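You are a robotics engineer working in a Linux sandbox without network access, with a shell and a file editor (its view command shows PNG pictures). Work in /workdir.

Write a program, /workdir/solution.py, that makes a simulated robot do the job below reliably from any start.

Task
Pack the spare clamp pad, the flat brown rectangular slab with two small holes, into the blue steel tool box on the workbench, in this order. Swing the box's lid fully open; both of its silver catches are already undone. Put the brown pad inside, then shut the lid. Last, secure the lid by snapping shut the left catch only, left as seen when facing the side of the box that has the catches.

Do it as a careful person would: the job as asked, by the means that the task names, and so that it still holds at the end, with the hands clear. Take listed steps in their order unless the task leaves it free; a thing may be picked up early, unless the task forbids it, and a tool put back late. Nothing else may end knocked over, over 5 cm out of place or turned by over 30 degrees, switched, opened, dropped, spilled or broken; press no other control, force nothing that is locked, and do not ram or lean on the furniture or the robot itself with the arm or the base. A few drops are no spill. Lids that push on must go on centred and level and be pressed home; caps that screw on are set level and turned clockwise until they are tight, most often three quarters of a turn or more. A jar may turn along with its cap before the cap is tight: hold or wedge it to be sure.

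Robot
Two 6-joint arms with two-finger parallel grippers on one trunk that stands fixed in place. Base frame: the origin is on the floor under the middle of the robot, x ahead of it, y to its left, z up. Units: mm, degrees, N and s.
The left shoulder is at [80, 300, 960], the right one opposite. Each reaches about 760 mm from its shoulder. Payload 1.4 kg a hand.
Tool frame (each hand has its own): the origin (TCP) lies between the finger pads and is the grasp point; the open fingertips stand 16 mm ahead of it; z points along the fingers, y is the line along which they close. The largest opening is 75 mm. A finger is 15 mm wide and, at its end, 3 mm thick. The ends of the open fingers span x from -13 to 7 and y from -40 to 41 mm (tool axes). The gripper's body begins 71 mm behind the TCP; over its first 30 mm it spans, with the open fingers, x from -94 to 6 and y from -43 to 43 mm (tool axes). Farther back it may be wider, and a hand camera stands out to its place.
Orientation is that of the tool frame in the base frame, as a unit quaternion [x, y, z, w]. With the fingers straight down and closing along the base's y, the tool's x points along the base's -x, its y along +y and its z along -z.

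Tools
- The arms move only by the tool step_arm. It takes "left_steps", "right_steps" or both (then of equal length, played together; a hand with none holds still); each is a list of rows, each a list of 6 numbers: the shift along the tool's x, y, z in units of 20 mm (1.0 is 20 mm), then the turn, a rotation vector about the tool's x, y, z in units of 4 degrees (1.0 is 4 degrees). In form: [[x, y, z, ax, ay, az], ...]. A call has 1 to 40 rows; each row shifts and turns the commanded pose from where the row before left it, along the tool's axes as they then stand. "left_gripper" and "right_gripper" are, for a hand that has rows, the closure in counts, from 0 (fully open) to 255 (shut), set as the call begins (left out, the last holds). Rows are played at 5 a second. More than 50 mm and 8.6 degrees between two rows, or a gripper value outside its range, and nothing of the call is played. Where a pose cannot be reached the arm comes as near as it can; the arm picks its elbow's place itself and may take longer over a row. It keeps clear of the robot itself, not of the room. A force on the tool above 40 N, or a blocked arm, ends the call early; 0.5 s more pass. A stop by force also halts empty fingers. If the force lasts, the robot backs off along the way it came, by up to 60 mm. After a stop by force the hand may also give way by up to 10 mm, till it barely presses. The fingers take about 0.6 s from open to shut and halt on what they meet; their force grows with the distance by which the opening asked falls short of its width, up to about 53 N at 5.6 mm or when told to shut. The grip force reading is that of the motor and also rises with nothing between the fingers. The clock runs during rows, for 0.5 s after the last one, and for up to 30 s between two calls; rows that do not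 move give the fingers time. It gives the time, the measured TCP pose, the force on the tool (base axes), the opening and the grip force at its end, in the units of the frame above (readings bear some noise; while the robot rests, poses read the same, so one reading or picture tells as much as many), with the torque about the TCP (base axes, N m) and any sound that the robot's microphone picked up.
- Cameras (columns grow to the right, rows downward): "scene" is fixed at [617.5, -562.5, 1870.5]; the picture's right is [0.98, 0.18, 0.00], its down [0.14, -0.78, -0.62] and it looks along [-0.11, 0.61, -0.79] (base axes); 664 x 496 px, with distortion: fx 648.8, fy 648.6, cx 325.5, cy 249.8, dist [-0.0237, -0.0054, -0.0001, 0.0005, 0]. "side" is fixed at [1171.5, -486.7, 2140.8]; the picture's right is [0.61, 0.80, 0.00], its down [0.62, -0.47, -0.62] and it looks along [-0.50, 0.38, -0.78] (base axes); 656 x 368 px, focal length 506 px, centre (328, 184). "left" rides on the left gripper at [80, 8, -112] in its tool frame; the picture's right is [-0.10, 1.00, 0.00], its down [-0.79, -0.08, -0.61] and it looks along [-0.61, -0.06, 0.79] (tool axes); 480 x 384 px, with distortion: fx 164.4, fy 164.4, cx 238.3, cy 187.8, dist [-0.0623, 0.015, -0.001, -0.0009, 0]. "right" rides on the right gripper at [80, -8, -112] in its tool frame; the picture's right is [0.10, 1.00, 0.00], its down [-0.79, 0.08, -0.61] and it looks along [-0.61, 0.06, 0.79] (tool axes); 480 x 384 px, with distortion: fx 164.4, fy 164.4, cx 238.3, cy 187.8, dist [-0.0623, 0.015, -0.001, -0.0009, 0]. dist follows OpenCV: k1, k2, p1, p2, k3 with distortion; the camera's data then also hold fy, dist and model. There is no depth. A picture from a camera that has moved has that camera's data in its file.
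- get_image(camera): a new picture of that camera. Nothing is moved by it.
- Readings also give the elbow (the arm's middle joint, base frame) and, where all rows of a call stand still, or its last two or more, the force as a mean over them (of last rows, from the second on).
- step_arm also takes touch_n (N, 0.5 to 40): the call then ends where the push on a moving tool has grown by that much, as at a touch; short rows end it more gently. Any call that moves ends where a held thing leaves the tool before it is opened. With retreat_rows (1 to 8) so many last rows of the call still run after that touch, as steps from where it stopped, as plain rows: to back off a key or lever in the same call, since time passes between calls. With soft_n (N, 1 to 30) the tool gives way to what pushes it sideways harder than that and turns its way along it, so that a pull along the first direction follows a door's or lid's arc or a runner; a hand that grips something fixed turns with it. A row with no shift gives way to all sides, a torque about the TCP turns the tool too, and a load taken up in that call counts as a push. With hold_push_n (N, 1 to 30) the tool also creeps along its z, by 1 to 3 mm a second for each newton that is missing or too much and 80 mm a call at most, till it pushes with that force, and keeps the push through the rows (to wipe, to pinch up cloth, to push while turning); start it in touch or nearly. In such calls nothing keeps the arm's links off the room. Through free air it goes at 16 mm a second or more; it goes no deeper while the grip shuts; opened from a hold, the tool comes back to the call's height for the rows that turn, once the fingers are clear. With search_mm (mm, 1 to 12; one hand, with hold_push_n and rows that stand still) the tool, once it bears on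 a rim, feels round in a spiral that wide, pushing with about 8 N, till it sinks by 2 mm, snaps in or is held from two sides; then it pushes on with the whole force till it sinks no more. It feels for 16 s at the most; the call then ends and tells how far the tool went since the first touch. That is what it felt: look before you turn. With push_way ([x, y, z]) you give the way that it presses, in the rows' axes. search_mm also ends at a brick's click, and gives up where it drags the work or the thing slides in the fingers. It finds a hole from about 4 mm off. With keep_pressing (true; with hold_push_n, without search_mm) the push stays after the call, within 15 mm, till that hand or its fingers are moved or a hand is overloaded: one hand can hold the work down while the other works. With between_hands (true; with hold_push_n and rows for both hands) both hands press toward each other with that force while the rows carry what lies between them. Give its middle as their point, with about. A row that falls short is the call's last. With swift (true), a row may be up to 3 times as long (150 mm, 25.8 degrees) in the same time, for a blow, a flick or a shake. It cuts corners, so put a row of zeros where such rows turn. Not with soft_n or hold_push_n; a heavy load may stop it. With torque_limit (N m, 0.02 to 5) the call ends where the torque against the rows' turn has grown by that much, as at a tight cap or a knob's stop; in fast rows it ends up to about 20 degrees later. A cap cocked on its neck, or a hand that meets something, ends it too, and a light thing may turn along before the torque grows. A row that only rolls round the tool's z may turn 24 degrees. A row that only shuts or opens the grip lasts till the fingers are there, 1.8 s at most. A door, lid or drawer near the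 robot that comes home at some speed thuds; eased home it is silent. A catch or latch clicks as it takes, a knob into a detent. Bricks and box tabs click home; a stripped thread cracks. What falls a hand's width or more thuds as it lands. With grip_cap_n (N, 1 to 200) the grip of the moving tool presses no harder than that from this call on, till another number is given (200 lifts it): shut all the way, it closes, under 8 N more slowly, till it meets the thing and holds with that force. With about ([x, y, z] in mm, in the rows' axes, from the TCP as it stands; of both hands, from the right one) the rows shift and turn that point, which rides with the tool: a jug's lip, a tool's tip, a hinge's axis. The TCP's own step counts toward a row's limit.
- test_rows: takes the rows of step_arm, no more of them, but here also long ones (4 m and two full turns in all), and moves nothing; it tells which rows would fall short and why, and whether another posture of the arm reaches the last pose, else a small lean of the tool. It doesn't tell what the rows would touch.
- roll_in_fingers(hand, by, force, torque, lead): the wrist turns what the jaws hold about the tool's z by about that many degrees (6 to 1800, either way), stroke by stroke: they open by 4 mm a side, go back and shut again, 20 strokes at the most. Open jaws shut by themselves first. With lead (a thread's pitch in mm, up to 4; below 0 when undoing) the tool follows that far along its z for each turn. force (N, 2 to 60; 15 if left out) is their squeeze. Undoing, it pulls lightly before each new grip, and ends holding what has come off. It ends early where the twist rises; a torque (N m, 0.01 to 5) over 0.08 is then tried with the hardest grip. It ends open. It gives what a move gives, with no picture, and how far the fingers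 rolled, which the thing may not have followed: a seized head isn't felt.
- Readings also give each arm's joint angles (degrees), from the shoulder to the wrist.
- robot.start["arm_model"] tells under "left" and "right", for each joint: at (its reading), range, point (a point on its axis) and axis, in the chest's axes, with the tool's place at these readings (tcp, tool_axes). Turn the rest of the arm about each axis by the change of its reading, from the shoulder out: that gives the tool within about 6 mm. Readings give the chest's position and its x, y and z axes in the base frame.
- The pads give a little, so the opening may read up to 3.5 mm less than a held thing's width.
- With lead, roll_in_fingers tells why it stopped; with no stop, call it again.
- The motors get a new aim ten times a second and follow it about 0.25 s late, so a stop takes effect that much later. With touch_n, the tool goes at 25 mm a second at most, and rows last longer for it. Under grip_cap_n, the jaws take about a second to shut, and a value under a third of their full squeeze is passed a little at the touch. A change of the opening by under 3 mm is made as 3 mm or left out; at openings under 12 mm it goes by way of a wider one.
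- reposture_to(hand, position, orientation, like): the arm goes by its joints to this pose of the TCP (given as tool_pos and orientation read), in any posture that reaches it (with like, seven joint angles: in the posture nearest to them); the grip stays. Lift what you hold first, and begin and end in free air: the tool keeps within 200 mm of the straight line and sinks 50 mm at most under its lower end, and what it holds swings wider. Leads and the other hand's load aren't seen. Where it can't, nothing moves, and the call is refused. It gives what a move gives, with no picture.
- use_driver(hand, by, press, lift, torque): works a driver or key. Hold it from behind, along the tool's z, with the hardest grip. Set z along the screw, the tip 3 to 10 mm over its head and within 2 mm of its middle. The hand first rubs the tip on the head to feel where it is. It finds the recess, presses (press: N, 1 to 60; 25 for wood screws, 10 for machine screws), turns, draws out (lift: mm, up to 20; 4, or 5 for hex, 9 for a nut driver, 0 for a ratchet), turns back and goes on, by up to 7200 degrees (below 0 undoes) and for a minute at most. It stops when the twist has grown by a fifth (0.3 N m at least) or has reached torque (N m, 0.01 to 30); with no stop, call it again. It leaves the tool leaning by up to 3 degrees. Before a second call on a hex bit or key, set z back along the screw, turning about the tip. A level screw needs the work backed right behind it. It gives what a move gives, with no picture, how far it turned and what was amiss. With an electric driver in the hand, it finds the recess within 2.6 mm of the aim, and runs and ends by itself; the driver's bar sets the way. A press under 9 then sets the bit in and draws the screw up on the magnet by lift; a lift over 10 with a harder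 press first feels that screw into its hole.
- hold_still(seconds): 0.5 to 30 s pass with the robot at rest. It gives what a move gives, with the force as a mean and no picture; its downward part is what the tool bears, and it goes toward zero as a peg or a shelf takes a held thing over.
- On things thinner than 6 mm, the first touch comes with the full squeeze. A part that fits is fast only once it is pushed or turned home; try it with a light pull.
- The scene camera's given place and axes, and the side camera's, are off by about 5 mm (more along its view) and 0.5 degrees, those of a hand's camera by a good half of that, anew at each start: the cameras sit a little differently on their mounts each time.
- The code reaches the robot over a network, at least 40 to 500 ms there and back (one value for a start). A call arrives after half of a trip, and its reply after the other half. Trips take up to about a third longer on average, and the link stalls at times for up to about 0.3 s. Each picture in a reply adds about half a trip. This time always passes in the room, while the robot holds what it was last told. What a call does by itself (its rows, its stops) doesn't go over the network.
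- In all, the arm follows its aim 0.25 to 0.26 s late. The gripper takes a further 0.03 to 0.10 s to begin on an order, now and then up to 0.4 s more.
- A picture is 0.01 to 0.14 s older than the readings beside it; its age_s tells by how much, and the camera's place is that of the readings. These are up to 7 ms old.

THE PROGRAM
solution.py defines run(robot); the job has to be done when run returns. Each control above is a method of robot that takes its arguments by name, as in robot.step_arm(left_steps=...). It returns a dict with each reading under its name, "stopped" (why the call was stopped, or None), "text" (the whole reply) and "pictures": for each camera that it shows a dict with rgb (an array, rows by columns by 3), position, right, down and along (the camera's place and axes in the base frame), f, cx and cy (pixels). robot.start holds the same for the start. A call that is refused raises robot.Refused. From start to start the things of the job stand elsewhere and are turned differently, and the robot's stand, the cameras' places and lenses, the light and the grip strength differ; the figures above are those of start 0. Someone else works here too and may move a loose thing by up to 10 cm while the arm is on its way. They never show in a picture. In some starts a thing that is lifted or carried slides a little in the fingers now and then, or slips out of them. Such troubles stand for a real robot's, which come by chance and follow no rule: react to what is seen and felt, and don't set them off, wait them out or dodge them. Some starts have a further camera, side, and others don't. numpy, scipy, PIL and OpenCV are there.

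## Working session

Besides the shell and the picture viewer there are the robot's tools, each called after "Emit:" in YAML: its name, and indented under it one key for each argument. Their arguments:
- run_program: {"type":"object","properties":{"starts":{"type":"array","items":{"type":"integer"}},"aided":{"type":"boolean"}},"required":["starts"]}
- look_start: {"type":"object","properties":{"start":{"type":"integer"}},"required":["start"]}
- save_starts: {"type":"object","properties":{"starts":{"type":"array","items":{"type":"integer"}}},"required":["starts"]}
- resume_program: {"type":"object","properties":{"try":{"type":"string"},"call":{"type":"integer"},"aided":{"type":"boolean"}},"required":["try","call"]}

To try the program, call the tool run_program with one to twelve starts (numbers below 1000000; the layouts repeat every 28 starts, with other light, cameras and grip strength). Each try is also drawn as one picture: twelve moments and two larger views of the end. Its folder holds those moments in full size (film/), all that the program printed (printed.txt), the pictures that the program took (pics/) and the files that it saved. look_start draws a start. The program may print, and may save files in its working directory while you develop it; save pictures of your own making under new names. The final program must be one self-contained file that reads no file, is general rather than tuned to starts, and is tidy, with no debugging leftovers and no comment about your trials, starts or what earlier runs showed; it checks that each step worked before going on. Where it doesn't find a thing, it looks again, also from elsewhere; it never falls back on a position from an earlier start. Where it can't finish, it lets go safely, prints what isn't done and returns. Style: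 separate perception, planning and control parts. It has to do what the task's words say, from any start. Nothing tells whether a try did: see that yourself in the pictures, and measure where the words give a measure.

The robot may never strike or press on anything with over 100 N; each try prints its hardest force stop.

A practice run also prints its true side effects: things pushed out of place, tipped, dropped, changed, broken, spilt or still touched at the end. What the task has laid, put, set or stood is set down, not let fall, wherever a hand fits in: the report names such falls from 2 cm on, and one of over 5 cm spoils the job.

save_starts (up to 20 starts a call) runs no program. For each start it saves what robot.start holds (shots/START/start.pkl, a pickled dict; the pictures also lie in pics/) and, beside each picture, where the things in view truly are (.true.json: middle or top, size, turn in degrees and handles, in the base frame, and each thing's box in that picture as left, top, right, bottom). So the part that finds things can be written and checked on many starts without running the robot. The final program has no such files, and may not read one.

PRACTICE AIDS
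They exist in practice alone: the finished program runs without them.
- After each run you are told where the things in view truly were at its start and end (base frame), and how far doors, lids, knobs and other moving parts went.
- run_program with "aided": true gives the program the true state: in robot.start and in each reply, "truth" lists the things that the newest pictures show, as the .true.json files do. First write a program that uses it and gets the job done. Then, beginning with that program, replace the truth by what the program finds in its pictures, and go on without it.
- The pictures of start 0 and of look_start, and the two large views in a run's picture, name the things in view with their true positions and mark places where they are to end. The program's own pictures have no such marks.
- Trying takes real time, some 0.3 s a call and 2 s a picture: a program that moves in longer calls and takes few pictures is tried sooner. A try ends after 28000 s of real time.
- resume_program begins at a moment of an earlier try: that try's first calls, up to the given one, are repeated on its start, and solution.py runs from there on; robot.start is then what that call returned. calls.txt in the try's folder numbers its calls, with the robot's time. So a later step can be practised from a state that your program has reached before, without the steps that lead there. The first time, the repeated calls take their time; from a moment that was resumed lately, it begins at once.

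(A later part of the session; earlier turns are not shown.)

Emit:
run_program:
  starts: [1009,2019,3028,4037,5046,6056,7065,8074,9083,10092,11101,12110]

```text
start 1009: the program ran to its end; ended at 320 s after 132 calls; force stops 0; side effects: none; picture: runs/022_start1009/film.png
truly, at the start (base frame, mm): tool box lid middle [655.0, 238.0, 1051.0], turned to -0.0 degrees (shut 0.0, open 100.0); spare clamp pad middle [559.0, 79.0, 909.0], turned 152.0 degrees; tool box middle [655.0, 241.0, 962.0], turned 0.0 degrees; tool box left catch middle [514.0, 135.0, 984.0], turned to 80.0 degrees (shut 0.0, open 80.0); washer middle [540.0, -230.0, 901.0], turned -90.0 degrees; washer middle [540.0, -195.0, 901.0], turned -90.0 degrees; washer middle [540.0, -160.0, 901.0], turned -90.0 degrees; washer middle [575.0, -195.0, 901.0], turned -90.0 degrees; washer middle [575.0, -160.0, 901.0], turned -90.0 degrees; measuring jug middle [700.0, -320.0, 972.0], turned 110.0 degrees; bolt middle [720.0, -160.0, 909.0], turned -98.0 degrees; right workbench drawer middle [648.0, -49.0, 778.0], slid to 0.0 (shut 0.0, open 415.0); bolt middle [752.0, -160.0, 909.0], turned -92.0 degrees; bolt middle [784.0, -160.0, 909.0], turned -86.0 degrees; bolt middle [816.0, -160.0, 909.0], turned -80.0 degrees
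truly, at the end (base frame, mm): tool box lid middle [655.0, 238.0, 1051.0], turned to -0.0 degrees (shut 0.0, open 100.0); spare clamp pad middle [686.0, 251.0, 912.0], turned -178.0 degrees; tool box middle [655.0, 242.0, 962.0], turned 0.0 degrees; tool box left catch middle [535.0, 135.0, 1019.0], turned to 0.0 degrees (shut 0.0, open 80.0); washer middle [540.0, -230.0, 901.0], turned -90.0 degrees; washer middle [540.0, -195.0, 901.0], turned -90.0 degrees; washer middle [575.0, -195.0, 901.0], turned -90.0 degrees; washer middle [540.0, -160.0, 901.0], turned -90.0 degrees; washer middle [575.0, -160.0, 901.0], turned -90.0 degrees; measuring jug middle [700.0, -320.0, 972.0], turned 110.0 degrees; marker pen middle [670.0, 600.0, 909.0], turned -82.0 degrees
truly, parts that move: tool box lid turns from 0 (shut) to 100 (open) degrees: -0 at the start, -0 to 100 on the way, -0 at the end; tool box left catch turns from 0 (shut) to 80 (open) degrees: 80 at the start, -0 to 80 on the way, 0 at the end; right workbench drawer slides from 0 (shut) to 415 (open) mm: 0 at the start, 0 to 0 on the way, 0 at the end; tool box right catch turns from 0 (shut) to 80 (open) degrees: 80 at the start, 80 to 80 on the way, 80 at the end
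Done.

start 2019: the program ran to its end; ended at 288 s after 119 calls; force stops 0; side effects: none; picture: runs/022_start2019/film.png
truly, at the start (base frame, mm): tool box lid middle [655.0, 38.0, 1051.0], turned to -0.0 degrees (shut 0.0, open 100.0); spare clamp pad middle [622.0, -179.0, 909.0], turned -136.0 degrees; tool box middle [655.0, 41.0, 962.0], turned 0.0 degrees; tool box left catch middle [514.0, -65.0, 984.0], turned to 80.0 degrees (shut 0.0, open 80.0); washer middle [540.0, -360.0, 901.0], turned -90.0 degrees; washer middle [540.0, -395.0, 901.0], turned -90.0 degrees; washer middle [575.0, -360.0, 901.0], turned -90.0 degrees; washer middle [540.0, -430.0, 901.0], turned -90.0 degrees; washer middle [575.0, -395.0, 901.0], turned -90.0 degrees; right workbench drawer middle [648.0, -249.0, 778.0], slid to 0.0 (shut 0.0, open 415.0); marker pen middle [670.0, 400.0, 909.0], turned -82.0 degrees; left workbench drawer middle [648.0, 409.0, 778.0], slid to 0.0 (shut 0.0, open 415.0); bolt middle [720.0, -360.0, 909.0], turned -98.0 degrees; bolt middle [752.0, -360.0, 909.0], turned -92.0 degrees; parts scale tare button middle [574.0, 625.0, 919.0], slid to -0.0 (shut 0.0, open 2.0); sponge middle [780.0, 280.0, 916.0]
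truly, at the end (base frame, mm): tool box lid middle [655.0, 38.0, 1051.0], turned to -0.0 degrees (shut 0.0, open 100.0); spare clamp pad middle [601.0, 39.0, 912.0], turned -153.0 degrees; tool box middle [655.0, 41.0, 962.0], turned 0.0 degrees; tool box left catch middle [535.0, -65.0, 1019.0], turned to 0.0 degrees (shut 0.0, open 80.0); washer middle [540.0, -395.0, 901.0], turned -90.0 degrees; washer middle [540.0, -430.0, 901.0], turned -90.0 degrees; washer middle [540.0, -360.0, 901.0], turned -90.0 degrees; washer middle [575.0, -395.0, 901.0], turned -90.0 degrees; washer middle [575.0, -360.0, 901.0], turned -90.0 degrees; parts scale tare button middle [574.0, 625.0, 919.0], slid to -0.0 (shut 0.0, open 2.0); marker pen middle [670.0, 400.0, 909.0], turned -82.0 degrees; measuring jug middle [700.0, -520.0, 972.0], turned 110.0 degrees; bolt middle [720.0, -360.0, 909.0], turned -98.0 degrees
truly, parts that move: tool box lid turns from 0 (shut) to 100 (open) degrees: -0 at the start, -0 to 100 on the way, -0 at the end; tool box left catch turns from 0 (shut) to 80 (open) degrees: 80 at the start, -0 to 80 on the way, 0 at the end; right workbench drawer slides from 0 (shut) to 415 (open) mm: 0 at the start, 0 to 0 on the way, 0 at the end; left workbench drawer slides from 0 (shut) to 415 (open) mm: 0 at the start, 0 to 0 on the way, 0 at the end; parts scale tare button slides from 0 (shut) to 2 (open) mm: -0 at the start, -0 to -0 on the way, -0 at the end; tool box right catch turns from 0 (shut) to 80 (open) degrees: 80 at the start, 80 to 80 on the way, 80 at the end
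Done.

start 3028: the program ran to its end; ended at 278 s after 118 calls; force stops 0; side effects: none; picture: runs/022_start3028/film.png
truly, at the start (base frame, mm): tool box lid middle [604.0, 301.0, 1060.0], turned to -0.0 degrees (shut 0.0, open 100.0); spare clamp pad middle [530.0, 130.0, 909.0], turned -128.0 degrees; tool box middle [604.0, 297.0, 971.0], turned 0.0 degrees; tool box left catch middle [463.0, 193.0, 1002.0], turned to 80.0 degrees (shut 0.0, open 80.0); washer middle [490.0, -180.0, 901.0], turned -90.0 degrees; washer middle [490.0, -145.0, 901.0], turned -90.0 degrees; washer middle [490.0, -110.0, 901.0], turned -90.0 degrees; washer middle [525.0, -145.0, 901.0], turned -90.0 degrees; washer middle [525.0, -110.0, 901.0], turned -90.0 degrees; measuring jug middle [650.0, -270.0, 972.0], turned 110.0 degrees; bolt middle [670.0, -110.0, 909.0], turned -98.0 degrees; right workbench drawer middle [598.0, 1.0, 778.0], slid to 0.0 (shut 0.0, open 415.0); bolt middle [702.0, -110.0, 909.0], turned -92.0 degrees; marker pen middle [620.0, 650.0, 909.0], turned -82.0 degrees
truly, at the end (base frame, mm): tool box lid middle [604.0, 291.0, 1051.0], turned to -0.0 degrees (shut 0.0, open 100.0); spare clamp pad middle [708.0, 301.0, 912.0], turned -177.0 degrees; tool box middle [604.0, 294.0, 962.0], turned 0.0 degrees; tool box left catch middle [483.0, 188.0, 1019.0], turned to 0.0 degrees (shut 0.0, open 80.0); washer middle [490.0, -180.0, 901.0], turned -90.0 degrees; washer middle [490.0, -145.0, 901.0], turned -90.0 degrees; measuring jug middle [650.0, -270.0, 972.0], turned 110.0 degrees; washer middle [525.0, -145.0, 901.0], turned -90.0 degrees; washer middle [490.0, -110.0, 901.0], turned -90.0 degrees; washer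 middle [525.0, -110.0, 901.0], turned -90.0 degrees; marker pen middle [620.0, 650.0, 909.0], turned -82.0 degrees
truly, parts that move: tool box lid turns from 0 (shut) to 100 (open) degrees: -0 at the start, -0 to 100 on the way, -0 at the end; tool box left catch turns from 0 (shut) to 80 (open) degrees: 80 at the start, -0 to 80 on the way, 0 at the end; right workbench drawer slides from 0 (shut) to 415 (open) mm: 0 at the start, 0 to 0 on the way, 0 at the end; left workbench drawer slides from 0 (shut) to 415 (open) mm: 0 at the start, 0 to 0 on the way, 0 at the end; tool box right catch turns from 0 (shut) to 80 (open) degrees: 79.9 at the start, 79.9 to 80 on the way, 80 at the end
Done.

start 4037: the program ran to its end; ended at 283 s after 117 calls; force stops 0; side effects: none; picture: runs/022_start4037/film.png
truly, at the start (base frame, mm): tool box lid middle [605.0, 88.0, 1051.0], turned to -0.0 degrees (shut 0.0, open 100.0); spare clamp pad middle [495.0, -129.0, 909.0], turned 122.0 degrees; tool box middle [605.0, 91.0, 962.0], turned 0.0 degrees; tool box left catch middle [464.0, -15.0, 984.0], turned to 80.0 degrees (shut 0.0, open 80.0); washer middle [490.0, -310.0, 901.0], turned -90.0 degrees; washer middle [490.0, -345.0, 901.0], turned -90.0 degrees; washer middle [490.0, -380.0, 901.0], turned -90.0 degrees; washer middle [525.0, -310.0, 901.0], turned -90.0 degrees; washer middle [525.0, -345.0, 901.0], turned -90.0 degrees; right workbench drawer middle [598.0, -199.0, 778.0], slid to 0.0 (shut 0.0, open 415.0); marker pen middle [620.0, 450.0, 909.0], turned -82.0 degrees; left workbench drawer middle [598.0, 459.0, 778.0], slid to 0.0 (shut 0.0, open 415.0); bolt middle [670.0, -310.0, 909.0], turned -98.0 degrees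; bolt middle [702.0, -310.0, 909.0], turned -92.0 degrees; measuring jug middle [650.0, -470.0, 972.0], turned 110.0 degrees; sponge middle [730.0, 330.0, 916.0]
truly, at the end (base frame, mm): tool box lid middle [605.0, 88.0, 1051.0], turned to -0.0 degrees (shut 0.0, open 100.0); spare clamp pad middle [550.0, 94.0, 912.0], turned -150.0 degrees; tool box middle [605.0, 92.0, 962.0], turned 0.0 degrees; tool box left catch middle [485.0, -15.0, 1019.0], turned to 0.0 degrees (shut 0.0, open 80.0); washer middle [490.0, -380.0, 901.0], turned -90.0 degrees; washer middle [490.0, -345.0, 901.0], turned -90.0 degrees; washer middle [490.0, -310.0, 901.0], turned -90.0 degrees; washer middle [525.0, -345.0, 901.0], turned -90.0 degrees; washer middle [525.0, -310.0, 901.0], turned -90.0 degrees; marker pen middle [620.0, 450.0, 909.0], turned -82.0 degrees; measuring jug middle [650.0, -470.0, 972.0], turned 110.0 degrees; bolt middle [670.0, -310.0, 909.0], turned -98.0 degrees; left workbench drawer middle [598.0, 459.0, 778.0], slid to 0.0 (shut 0.0, open 415.0); bolt middle [702.0, -310.0, 909.0], turned -92.0 degrees; sponge middle [730.0, 330.0, 916.0]; inspection stamp middle [730.0, 530.0, 939.0], turned -90.0 degrees
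truly, parts that move: tool box lid turns from 0 (shut) to 100 (open) degrees: -0 at the start, -0 to 100 on the way, -0 at the end; tool box left catch turns from 0 (shut) to 80 (open) degrees: 80 at the start, -0 to 80 on the way, 0 at the end; right workbench drawer slides from 0 (shut) to 415 (open) mm: 0 at the start, 0 to 0 on the way, 0 at the end; left workbench drawer slides from 0 (shut) to 415 (open) mm: 0 at the start, 0 to 0 on the way, 0 at the end; parts scale tare button slides from 0 (shut) to 2 (open) mm: -0 at the start, -0 to -0 on the way, -0 at the end; tool box right catch turns from 0 (shut) to 80 (open) degrees: 80 at the start, 80 to 80 on the way, 80 at the end
Done.

start 5046: the program ran to its end; ended at 376 s after 152 calls; force stops 0; side effects: none; picture: runs/022_start5046/film.png
truly, at the start (base frame, mm): tool box lid middle [704.0, 1.0, 1060.0], turned to -0.0 degrees (shut 0.0, open 100.0); spare clamp pad middle [567.0, -161.0, 909.0], turned 47.0 degrees; tool box middle [704.0, -4.0, 971.0], turned -1.0 degrees; tool box left catch middle [562.0, -106.0, 1003.0], turned to 80.0 degrees (shut 0.0, open 80.0); washer middle [590.0, -410.0, 901.0], turned -90.0 degrees; washer middle [590.0, -445.0, 901.0], turned -90.0 degrees; washer middle [625.0, -410.0, 901.0], turned -90.0 degrees; washer middle [590.0, -480.0, 901.0], turned -90.0 degrees; washer middle [625.0, -445.0, 901.0], turned -90.0 degrees; right workbench drawer middle [698.0, -299.0, 778.0], slid to 0.0 (shut 0.0, open 415.0); left workbench drawer middle [698.0, 359.0, 778.0], slid to 0.0 (shut 0.0, open 415.0); marker pen middle [720.0, 350.0, 909.0], turned -82.0 degrees; parts scale tare button middle [624.0, 575.0, 919.0], slid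 to -0.0 (shut 0.0, open 2.0); bolt middle [770.0, -410.0, 909.0], turned -98.0 degrees; bolt middle [802.0, -410.0, 909.0], turned -92.0 degrees; sponge middle [830.0, 230.0, 916.0]
truly, at the end (base frame, mm): tool box lid middle [703.0, -16.0, 1051.0], turned to -0.0 degrees (shut 0.0, open 100.0); spare clamp pad middle [667.0, -15.0, 912.0], turned 23.0 degrees; tool box middle [703.0, -13.0, 962.0], turned -1.0 degrees; tool box left catch middle [580.0, -116.0, 1019.0], turned to 0.0 degrees (shut 0.0, open 80.0); washer middle [590.0, -410.0, 901.0], turned -90.0 degrees; washer middle [590.0, -445.0, 901.0], turned -90.0 degrees; washer middle [590.0, -480.0, 901.0], turned -90.0 degrees; washer middle [625.0, -410.0, 901.0], turned -90.0 degrees; washer middle [625.0, -445.0, 901.0], turned -90.0 degrees; parts scale tare button middle [624.0, 575.0, 919.0], slid to -0.0 (shut 0.0, open 2.0); marker pen middle [720.0, 350.0, 909.0], turned -82.0 degrees
truly, parts that move: tool box lid turns from 0 (shut) to 100 (open) degrees: -0 at the start, -0 to 100 on the way, -0 at the end; tool box left catch turns from 0 (shut) to 80 (open) degrees: 80 at the start, -0 to 80 on the way, 0 at the end; right workbench drawer slides from 0 (shut) to 415 (open) mm: 0 at the start, 0 to 0 on the way, 0 at the end; left workbench drawer slides from 0 (shut) to 415 (open) mm: 0 at the start, 0 to 0 on the way, 0 at the end; parts scale tare button slides from 0 (shut) to 2 (open) mm: -0 at the start, -0 to -0 on the way, -0 at the end; tool box right catch turns from 0 (shut) to 80 (open) degrees: 80 at the start, 80 to 80 on the way, 80 at the end
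Done.

start 6056: the program ran to its end; ended at 309 s after 131 calls; force stops 0; side effects: none; picture: runs/022_start6056/film.png
truly, at the start (base frame, mm): tool box lid middle [655.0, 138.0, 1051.0], turned to -0.0 degrees (shut 0.0, open 100.0); spare clamp pad middle [608.0, -66.0, 909.0], turned -159.0 degrees; tool box middle [655.0, 141.0, 962.0], turned 0.0 degrees; tool box left catch middle [514.0, 35.0, 984.0], turned to 80.0 degrees (shut 0.0, open 80.0); washer middle [540.0, -295.0, 901.0], turned -90.0 degrees; washer middle [540.0, -330.0, 901.0], turned -90.0 degrees; washer middle [575.0, -295.0, 901.0], turned -90.0 degrees; washer middle [575.0, -260.0, 901.0], turned -90.0 degrees; right workbench drawer middle [648.0, -149.0, 778.0], slid to 0.0 (shut 0.0, open 415.0); bolt middle [720.0, -260.0, 909.0], turned -98.0 degrees; measuring jug middle [700.0, -420.0, 972.0], turned 110.0 degrees; bolt middle [752.0, -260.0, 909.0], turned -92.0 degrees; bolt middle [784.0, -260.0, 909.0], turned -86.0 degrees; left workbench drawer middle [648.0, 509.0, 778.0], slid to 0.0 (shut 0.0, open 415.0); marker pen middle [670.0, 500.0, 909.0], turned -82.0 degrees; bolt middle [816.0, -260.0, 909.0], turned -80.0 degrees
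truly, at the end (base frame, mm): tool box lid middle [655.0, 138.0, 1051.0], turned to -0.0 degrees (shut 0.0, open 100.0); spare clamp pad middle [654.0, 139.0, 912.0], turned 164.0 degrees; tool box middle [655.0, 142.0, 962.0], turned 0.0 degrees; tool box left catch middle [535.0, 35.0, 1019.0], turned to 0.0 degrees (shut 0.0, open 80.0); washer middle [540.0, -330.0, 901.0], turned -90.0 degrees; washer middle [540.0, -295.0, 901.0], turned -90.0 degrees; washer middle [540.0, -260.0, 901.0], turned -90.0 degrees; washer middle [575.0, -295.0, 901.0], turned -90.0 degrees; washer middle [575.0, -260.0, 901.0], turned -90.0 degrees; measuring jug middle [700.0, -420.0, 972.0], turned 110.0 degrees; marker pen middle [670.0, 500.0, 909.0], turned -82.0 degrees
truly, parts that move: tool box lid turns from 0 (shut) to 100 (open) degrees: -0 at the start, -0 to 100 on the way, -0 at the end; tool box left catch turns from 0 (shut) to 80 (open) degrees: 80 at the start, -0 to 80 on the way, 0 at the end; right workbench drawer slides from 0 (shut) to 415 (open) mm: 0 at the start, 0 to 0 on the way, 0 at the end; left workbench drawer slides from 0 (shut) to 415 (open) mm: 0 at the start, 0 to 0 on the way, 0 at the end; parts scale tare button slides from 0 (shut) to 2 (open) mm: -0 at the start, -0 to -0 on the way, -0 at the end; tool box right catch turns from 0 (shut) to 80 (open) degrees: 80 at the start, 80 to 80 on the way, 80 at the end
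Done.

start 7065: the program ran to its end; ended at 318 s after 136 calls; force stops 0; side effects: none; picture: runs/022_start7065/film.png
truly, at the start (base frame, mm): tool box lid middle [655.0, 38.0, 1051.0], turned to -0.0 degrees (shut 0.0, open 100.0); spare clamp pad middle [518.0, -153.0, 909.0], turned -113.0 degrees; tool box middle [655.0, 41.0, 962.0], turned 0.0 degrees; tool box left catch middle [514.0, -65.0, 984.0], turned to 80.0 degrees (shut 0.0, open 80.0); washer middle [540.0, -360.0, 901.0], turned -90.0 degrees; washer middle [540.0, -395.0, 901.0], turned -90.0 degrees; washer middle [575.0, -360.0, 901.0], turned -90.0 degrees; washer middle [540.0, -430.0, 901.0], turned -90.0 degrees; washer middle [575.0, -395.0, 901.0], turned -90.0 degrees; right workbench drawer middle [648.0, -249.0, 778.0], slid to 0.0 (shut 0.0, open 415.0); marker pen middle [670.0, 400.0, 909.0], turned -82.0 degrees; left workbench drawer middle [648.0, 409.0, 778.0], slid to 0.0 (shut 0.0, open 415.0); bolt middle [720.0, -360.0, 909.0], turned -98.0 degrees; bolt middle [752.0, -360.0, 909.0], turned -92.0 degrees; parts scale tare button middle [574.0, 625.0, 919.0], slid to -0.0 (shut 0.0, open 2.0); sponge middle [780.0, 280.0, 916.0]
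truly, at the end (base frame, mm): tool box lid middle [655.0, 38.0, 1051.0], turned to -0.0 degrees (shut 0.0, open 100.0); spare clamp pad middle [689.0, 17.0, 912.0], turned 166.0 degrees; tool box middle [655.0, 41.0, 962.0], turned 0.0 degrees; tool box left catch middle [535.0, -65.0, 1019.0], turned to 0.0 degrees (shut 0.0, open 80.0); washer middle [540.0, -395.0, 901.0], turned -90.0 degrees; washer middle [540.0, -430.0, 901.0], turned -90.0 degrees; washer middle [540.0, -360.0, 901.0], turned -90.0 degrees; washer middle [575.0, -395.0, 901.0], turned -90.0 degrees; washer middle [575.0, -360.0, 901.0], turned -90.0 degrees; parts scale tare button middle [574.0, 625.0, 919.0], slid to -0.0 (shut 0.0, open 2.0); marker pen middle [670.0, 400.0, 909.0], turned -82.0 degrees; measuring jug middle [700.0, -520.0, 972.0], turned 110.0 degrees; bolt middle [720.0, -360.0, 909.0], turned -98.0 degrees; left workbench drawer middle [648.0, 409.0, 778.0], slid to 0.0 (shut 0.0, open 415.0)
truly, parts that move: tool box lid turns from 0 (shut) to 100 (open) degrees: -0 at the start, -0 to 100 on the way, -0 at the end; tool box left catch turns from 0 (shut) to 80 (open) degrees: 80 at the start, 0 to 80 on the way, 0 at the end; right workbench drawer slides from 0 (shut) to 415 (open) mm: 0 at the start, 0 to 0 on the way, 0 at the end; left workbench drawer slides from 0 (shut) to 415 (open) mm: 0 at the start, 0 to 0 on the way, 0 at the end; parts scale tare button slides from 0 (shut) to 2 (open) mm: -0 at the start, -0 to -0 on the way, -0 at the end; tool box right catch turns from 0 (shut) to 80 (open) degrees: 80 at the start, 80 to 80 on the way, 80 at the end
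Done.

start 8074: the program ran to its end; ended at 278 s after 112 calls; force stops 0; side effects: none; picture: runs/022_start8074/film.png
truly, at the start (base frame, mm): tool box lid middle [605.0, 88.0, 1051.0], turned to -0.0 degrees (shut 0.0, open 100.0); spare clamp pad middle [520.0, -228.0, 909.0], turned 118.0 degrees; tool box middle [605.0, 91.0, 962.0], turned 0.0 degrees; tool box left catch middle [464.0, -15.0, 984.0], turned to 80.0 degrees (shut 0.0, open 80.0); washer middle [490.0, -310.0, 901.0], turned -90.0 degrees; washer middle [490.0, -345.0, 901.0], turned -90.0 degrees; washer middle [490.0, -380.0, 901.0], turned -90.0 degrees; washer middle [525.0, -310.0, 901.0], turned -90.0 degrees; washer middle [525.0, -345.0, 901.0], turned -90.0 degrees; right workbench drawer middle [598.0, -199.0, 778.0], slid to 0.0 (shut 0.0, open 415.0); marker pen middle [620.0, 450.0, 909.0], turned -82.0 degrees; left workbench drawer middle [598.0, 459.0, 778.0], slid to 0.0 (shut 0.0, open 415.0); bolt middle [670.0, -310.0, 909.0], turned -98.0 degrees; bolt middle [702.0, -310.0, 909.0], turned -92.0 degrees; measuring jug middle [650.0, -470.0, 972.0], turned 110.0 degrees; sponge middle [730.0, 330.0, 916.0]
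truly, at the end (base frame, mm): tool box lid middle [605.0, 88.0, 1051.0], turned to -0.0 degrees (shut 0.0, open 100.0); spare clamp pad middle [591.0, 100.0, 912.0], turned -156.0 degrees; tool box middle [605.0, 92.0, 962.0], turned 0.0 degrees; tool box left catch middle [485.0, -15.0, 1019.0], turned to 0.0 degrees (shut 0.0, open 80.0); washer middle [490.0, -380.0, 901.0], turned -90.0 degrees; washer middle [490.0, -345.0, 901.0], turned -90.0 degrees; washer middle [490.0, -310.0, 901.0], turned -90.0 degrees; washer middle [525.0, -345.0, 901.0], turned -90.0 degrees; washer middle [525.0, -310.0, 901.0], turned -90.0 degrees; marker pen middle [620.0, 450.0, 909.0], turned -82.0 degrees; measuring jug middle [650.0, -470.0, 972.0], turned 110.0 degrees; bolt middle [670.0, -310.0, 909.0], turned -98.0 degrees; left workbench drawer middle [598.0, 459.0, 778.0], slid to 0.0 (shut 0.0, open 415.0); bolt middle [702.0, -310.0, 909.0], turned -92.0 degrees; sponge middle [730.0, 330.0, 916.0]; inspection stamp middle [730.0, 530.0, 939.0], turned -90.0 degrees
truly, parts that move: tool box lid turns from 0 (shut) to 100 (open) degrees: -0 at the start, -0 to 100 on the way, -0 at the end; tool box left catch turns from 0 (shut) to 80 (open) degrees: 80 at the start, -0 to 80 on the way, 0 at the end; right workbench drawer slides from 0 (shut) to 415 (open) mm: 0 at the start, 0 to 0 on the way, 0 at the end; left workbench drawer slides from 0 (shut) to 415 (open) mm: 0 at the start, 0 to 0 on the way, 0 at the end; parts scale tare button slides from 0 (shut) to 2 (open) mm: -0 at the start, -0 to -0 on the way, -0 at the end; tool box right catch turns from 0 (shut) to 80 (open) degrees: 80 at the start, 80 to 80 on the way, 80 at the end
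Done.

start 9083: the program ran to its end; ended at 286 s after 123 calls; force stops 0; side effects: none; picture: runs/022_start9083/film.png
truly, at the start (base frame, mm): tool box lid middle [655.0, 38.0, 1051.0], turned to -0.0 degrees (shut 0.0, open 100.0); spare clamp pad middle [613.0, -180.0, 909.0], turned -109.0 degrees; tool box middle [655.0, 41.0, 962.0], turned 0.0 degrees; tool box left catch middle [514.0, -65.0, 984.0], turned to 80.0 degrees (shut 0.0, open 80.0); washer middle [540.0, -360.0, 901.0], turned -90.0 degrees; washer middle [540.0, -395.0, 901.0], turned -90.0 degrees; washer middle [575.0, -360.0, 901.0], turned -90.0 degrees; washer middle [540.0, -430.0, 901.0], turned -90.0 degrees; washer middle [575.0, -395.0, 901.0], turned -90.0 degrees; right workbench drawer middle [648.0, -249.0, 778.0], slid to 0.0 (shut 0.0, open 415.0); marker pen middle [670.0, 400.0, 909.0], turned -82.0 degrees; left workbench drawer middle [648.0, 409.0, 778.0], slid to 0.0 (shut 0.0, open 415.0); bolt middle [720.0, -360.0, 909.0], turned -98.0 degrees; bolt middle [752.0, -360.0, 909.0], turned -92.0 degrees; parts scale tare button middle [574.0, 625.0, 919.0], slid to -0.0 (shut 0.0, open 2.0); sponge middle [780.0, 280.0, 916.0]
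truly, at the end (base frame, mm): tool box lid middle [657.0, 40.0, 1051.0], turned to -0.0 degrees (shut 0.0, open 100.0); spare clamp pad middle [647.0, 41.0, 912.0], turned -161.0 degrees; tool box middle [657.0, 43.0, 962.0], turned 0.0 degrees; tool box left catch middle [537.0, -64.0, 1019.0], turned to 0.0 degrees (shut 0.0, open 80.0); washer middle [540.0, -395.0, 901.0], turned -90.0 degrees; washer middle [540.0, -430.0, 901.0], turned -90.0 degrees; washer middle [540.0, -360.0, 901.0], turned -90.0 degrees; washer middle [575.0, -395.0, 901.0], turned -90.0 degrees; washer middle [575.0, -360.0, 901.0], turned -90.0 degrees; parts scale tare button middle [574.0, 625.0, 919.0], slid to -0.0 (shut 0.0, open 2.0); marker pen middle [670.0, 400.0, 909.0], turned -82.0 degrees; measuring jug middle [700.0, -520.0, 972.0], turned 110.0 degrees; bolt middle [720.0, -360.0, 909.0], turned -98.0 degrees
truly, parts that move: tool box lid turns from 0 (shut) to 100 (open) degrees: -0 at the start, -0 to 100 on the way, -0 at the end; tool box left catch turns from 0 (shut) to 80 (open) degrees: 80 at the start, -0 to 80 on the way, 0 at the end; right workbench drawer slides from 0 (shut) to 415 (open) mm: 0 at the start, 0 to 0 on the way, 0 at the end; left workbench drawer slides from 0 (shut) to 415 (open) mm: 0 at the start, 0 to 0 on the way, 0 at the end; parts scale tare button slides from 0 (shut) to 2 (open) mm: -0 at the start, -0 to -0 on the way, -0 at the end; tool box right catch turns from 0 (shut) to 80 (open) degrees: 80 at the start, 80 to 80 on the way, 80 at the end
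Done.

start 10092: the program ran to its end; ended at 266 s after 112 calls; force stops 0; side effects: none; picture: runs/022_start10092/film.png
truly, at the start (base frame, mm): tool box lid middle [605.0, 88.0, 1051.0], turned to -0.0 degrees (shut 0.0, open 100.0); spare clamp pad middle [540.0, -194.0, 909.0], turned 88.0 degrees; tool box middle [605.0, 91.0, 962.0], turned 0.0 degrees; tool box left catch middle [464.0, -15.0, 984.0], turned to 80.0 degrees (shut 0.0, open 80.0); washer middle [490.0, -310.0, 901.0], turned -90.0 degrees; washer middle [490.0, -345.0, 901.0], turned -90.0 degrees; washer middle [525.0, -310.0, 901.0], turned -90.0 degrees; washer middle [525.0, -345.0, 901.0], turned -90.0 degrees; right workbench drawer middle [598.0, -199.0, 778.0], slid to 0.0 (shut 0.0, open 415.0); marker pen middle [620.0, 450.0, 909.0], turned -82.0 degrees; left workbench drawer middle [598.0, 459.0, 778.0], slid to 0.0 (shut 0.0, open 415.0); bolt middle [670.0, -310.0, 909.0], turned -98.0 degrees; bolt middle [702.0, -310.0, 909.0], turned -92.0 degrees; measuring jug middle [650.0, -470.0, 972.0], turned 110.0 degrees; sponge middle [730.0, 330.0, 916.0]; bolt middle [734.0, -310.0, 909.0], turned -86.0 degrees
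truly, at the end (base frame, mm): tool box lid middle [605.0, 88.0, 1051.0], turned to -0.0 degrees (shut 0.0, open 100.0); spare clamp pad middle [591.0, 107.0, 912.0], turned 25.0 degrees; tool box middle [605.0, 92.0, 962.0], turned 0.0 degrees; tool box left catch middle [485.0, -15.0, 1019.0], turned to 0.0 degrees (shut 0.0, open 80.0); washer middle [490.0, -380.0, 901.0], turned -90.0 degrees; washer middle [490.0, -345.0, 901.0], turned -90.0 degrees; washer middle [490.0, -310.0, 901.0], turned -90.0 degrees; washer middle [525.0, -345.0, 901.0], turned -90.0 degrees; washer middle [525.0, -310.0, 901.0], turned -90.0 degrees; marker pen middle [620.0, 450.0, 909.0], turned -82.0 degrees; measuring jug middle [650.0, -470.0, 972.0], turned 110.0 degrees; parts scale tare button middle [524.0, 675.0, 919.0], slid to -0.0 (shut 0.0, open 2.0); bolt middle [670.0, -310.0, 909.0], turned -98.0 degrees; bolt middle [702.0, -310.0, 909.0], turned -92.0 degrees; left workbench drawer middle [598.0, 459.0, 778.0], slid to 0.0 (shut 0.0, open 415.0); sponge middle [730.0, 330.0, 916.0]
truly, parts that move: tool box lid turns from 0 (shut) to 100 (open) degrees: -0 at the start, -0 to 100 on the way, -0 at the end; tool box left catch turns from 0 (shut) to 80 (open) degrees: 80 at the start, -0 to 80 on the way, 0 at the end; right workbench drawer slides from 0 (shut) to 415 (open) mm: 0 at the start, 0 to 0 on the way, 0 at the end; left workbench drawer slides from 0 (shut) to 415 (open) mm: 0 at the start, 0 to 0 on the way, 0 at the end; parts scale tare button slides from 0 (shut) to 2 (open) mm: -0 at the start, -0 to -0 on the way, -0 at the end; tool box right catch turns from 0 (shut) to 80 (open) degrees: 80 at the start, 80 to 80 on the way, 80 at the end
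Done.

start 11101: the program ran to its end; ended at 305 s after 133 calls; force stops 0; side effects: none; picture: runs/022_start11101/film.png
truly, at the start (base frame, mm): tool box lid middle [655.0, 138.0, 1051.0], turned to -0.0 degrees (shut 0.0, open 100.0); spare clamp pad middle [606.0, -76.0, 909.0], turned 6.0 degrees; tool box middle [655.0, 141.0, 962.0], turned 0.0 degrees; tool box left catch middle [514.0, 35.0, 984.0], turned to 80.0 degrees (shut 0.0, open 80.0); washer middle [540.0, -295.0, 901.0], turned -90.0 degrees; washer middle [540.0, -330.0, 901.0], turned -90.0 degrees; washer middle [540.0, -260.0, 901.0], turned -90.0 degrees; washer middle [575.0, -295.0, 901.0], turned -90.0 degrees; washer middle [575.0, -260.0, 901.0], turned -90.0 degrees; right workbench drawer middle [648.0, -149.0, 778.0], slid to 0.0 (shut 0.0, open 415.0); bolt middle [720.0, -260.0, 909.0], turned -98.0 degrees; measuring jug middle [700.0, -420.0, 972.0], turned 110.0 degrees; bolt middle [752.0, -260.0, 909.0], turned -92.0 degrees; bolt middle [784.0, -260.0, 909.0], turned -86.0 degrees; left workbench drawer middle [648.0, 509.0, 778.0], slid to 0.0 (shut 0.0, open 415.0); marker pen middle [670.0, 500.0, 909.0], turned -82.0 degrees
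truly, at the end (base frame, mm): tool box lid middle [655.0, 138.0, 1051.0], turned to -0.0 degrees (shut 0.0, open 100.0); spare clamp pad middle [652.0, 141.0, 912.0], turned -5.0 degrees; tool box middle [655.0, 142.0, 962.0], turned 0.0 degrees; tool box left catch middle [535.0, 35.0, 1019.0], turned to 0.0 degrees (shut 0.0, open 80.0); washer middle [540.0, -330.0, 901.0], turned -90.0 degrees; washer middle [540.0, -295.0, 901.0], turned -90.0 degrees; washer middle [540.0, -260.0, 901.0], turned -90.0 degrees; washer middle [575.0, -295.0, 901.0], turned -90.0 degrees; washer middle [575.0, -260.0, 901.0], turned -90.0 degrees; measuring jug middle [700.0, -420.0, 972.0], turned 110.0 degrees; marker pen middle [670.0, 500.0, 909.0], turned -82.0 degrees
truly, parts that move: tool box lid turns from 0 (shut) to 100 (open) degrees: -0 at the start, -0 to 100 on the way, -0 at the end; tool box left catch turns from 0 (shut) to 80 (open) degrees: 80 at the start, -0 to 80 on the way, 0 at the end; right workbench drawer slides from 0 (shut) to 415 (open) mm: 0 at the start, 0 to 0 on the way, 0 at the end; left workbench drawer slides from 0 (shut) to 415 (open) mm: 0 at the start, 0 to 0 on the way, 0 at the end; parts scale tare button slides from 0 (shut) to 2 (open) mm: -0 at the start, -0 to -0 on the way, -0 at the end; tool box right catch turns from 0 (shut) to 80 (open) degrees: 80 at the start, 80 to 80 on the way, 80 at the end
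Done.

start 12110: the program ran to its end; ended at 282 s after 126 calls; force stops 0; side effects: none; picture: runs/022_start12110/film.png
truly, at the start (base frame, mm): tool box lid middle [605.0, 88.0, 1051.0], turned to -0.0 degrees (shut 0.0, open 100.0); spare clamp pad middle [479.0, -203.0, 909.0], turned -124.0 degrees; tool box middle [605.0, 91.0, 962.0], turned 0.0 degrees; tool box left catch middle [464.0, -15.0, 984.0], turned to 80.0 degrees (shut 0.0, open 80.0); washer middle [490.0, -310.0, 901.0], turned -90.0 degrees; washer middle [490.0, -345.0, 901.0], turned -90.0 degrees; washer middle [490.0, -380.0, 901.0], turned -90.0 degrees; washer middle [525.0, -310.0, 901.0], turned -90.0 degrees; washer middle [525.0, -345.0, 901.0], turned -90.0 degrees; right workbench drawer middle [598.0, -199.0, 778.0], slid to 0.0 (shut 0.0, open 415.0); marker pen middle [620.0, 450.0, 909.0], turned -82.0 degrees; left workbench drawer middle [598.0, 459.0, 778.0], slid to 0.0 (shut 0.0, open 415.0); bolt middle [670.0, -310.0, 909.0], turned -98.0 degrees; bolt middle [702.0, -310.0, 909.0], turned -92.0 degrees; measuring jug middle [650.0, -470.0, 972.0], turned 110.0 degrees; sponge middle [730.0, 330.0, 916.0]
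truly, at the end (base frame, mm): tool box lid middle [605.0, 88.0, 1051.0], turned to -0.0 degrees (shut 0.0, open 100.0); spare clamp pad middle [595.0, 95.0, 912.0], turned -159.0 degrees; tool box middle [605.0, 92.0, 962.0], turned 0.0 degrees; tool box left catch middle [485.0, -15.0, 1019.0], turned to 0.0 degrees (shut 0.0, open 80.0); washer middle [490.0, -380.0, 901.0], turned -90.0 degrees; washer middle [490.0, -345.0, 901.0], turned -90.0 degrees; washer middle [490.0, -310.0, 901.0], turned -90.0 degrees; washer middle [525.0, -345.0, 901.0], turned -90.0 degrees; washer middle [525.0, -310.0, 901.0], turned -90.0 degrees; marker pen middle [620.0, 450.0, 909.0], turned -82.0 degrees; measuring jug middle [650.0, -470.0, 972.0], turned 110.0 degrees; bolt middle [670.0, -310.0, 909.0], turned -98.0 degrees; left workbench drawer middle [598.0, 459.0, 778.0], slid to 0.0 (shut 0.0, open 415.0); bolt middle [702.0, -310.0, 909.0], turned -92.0 degrees; sponge middle [730.0, 330.0, 916.0]
truly, parts that move: tool box lid turns from 0 (shut) to 100 (open) degrees: -0 at the start, -0 to 100 on the way, -0 at the end; tool box left catch turns from 0 (shut) to 80 (open) degrees: 80 at the start, -0 to 80 on the way, 0 at the end; right workbench drawer slides from 0 (shut) to 415 (open) mm: 0 at the start, 0 to 0 on the way, 0 at the end; left workbench drawer slides from 0 (shut) to 415 (open) mm: 0 at the start, 0 to 0 on the way, 0 at the end; parts scale tare button slides from 0 (shut) to 2 (open) mm: -0 at the start, -0 to -0 on the way, -0 at the end; tool box right catch turns from 0 (shut) to 80 (open) degrees: 80 at the start, 80 to 80 on the way, 80 at the end
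Done.
```

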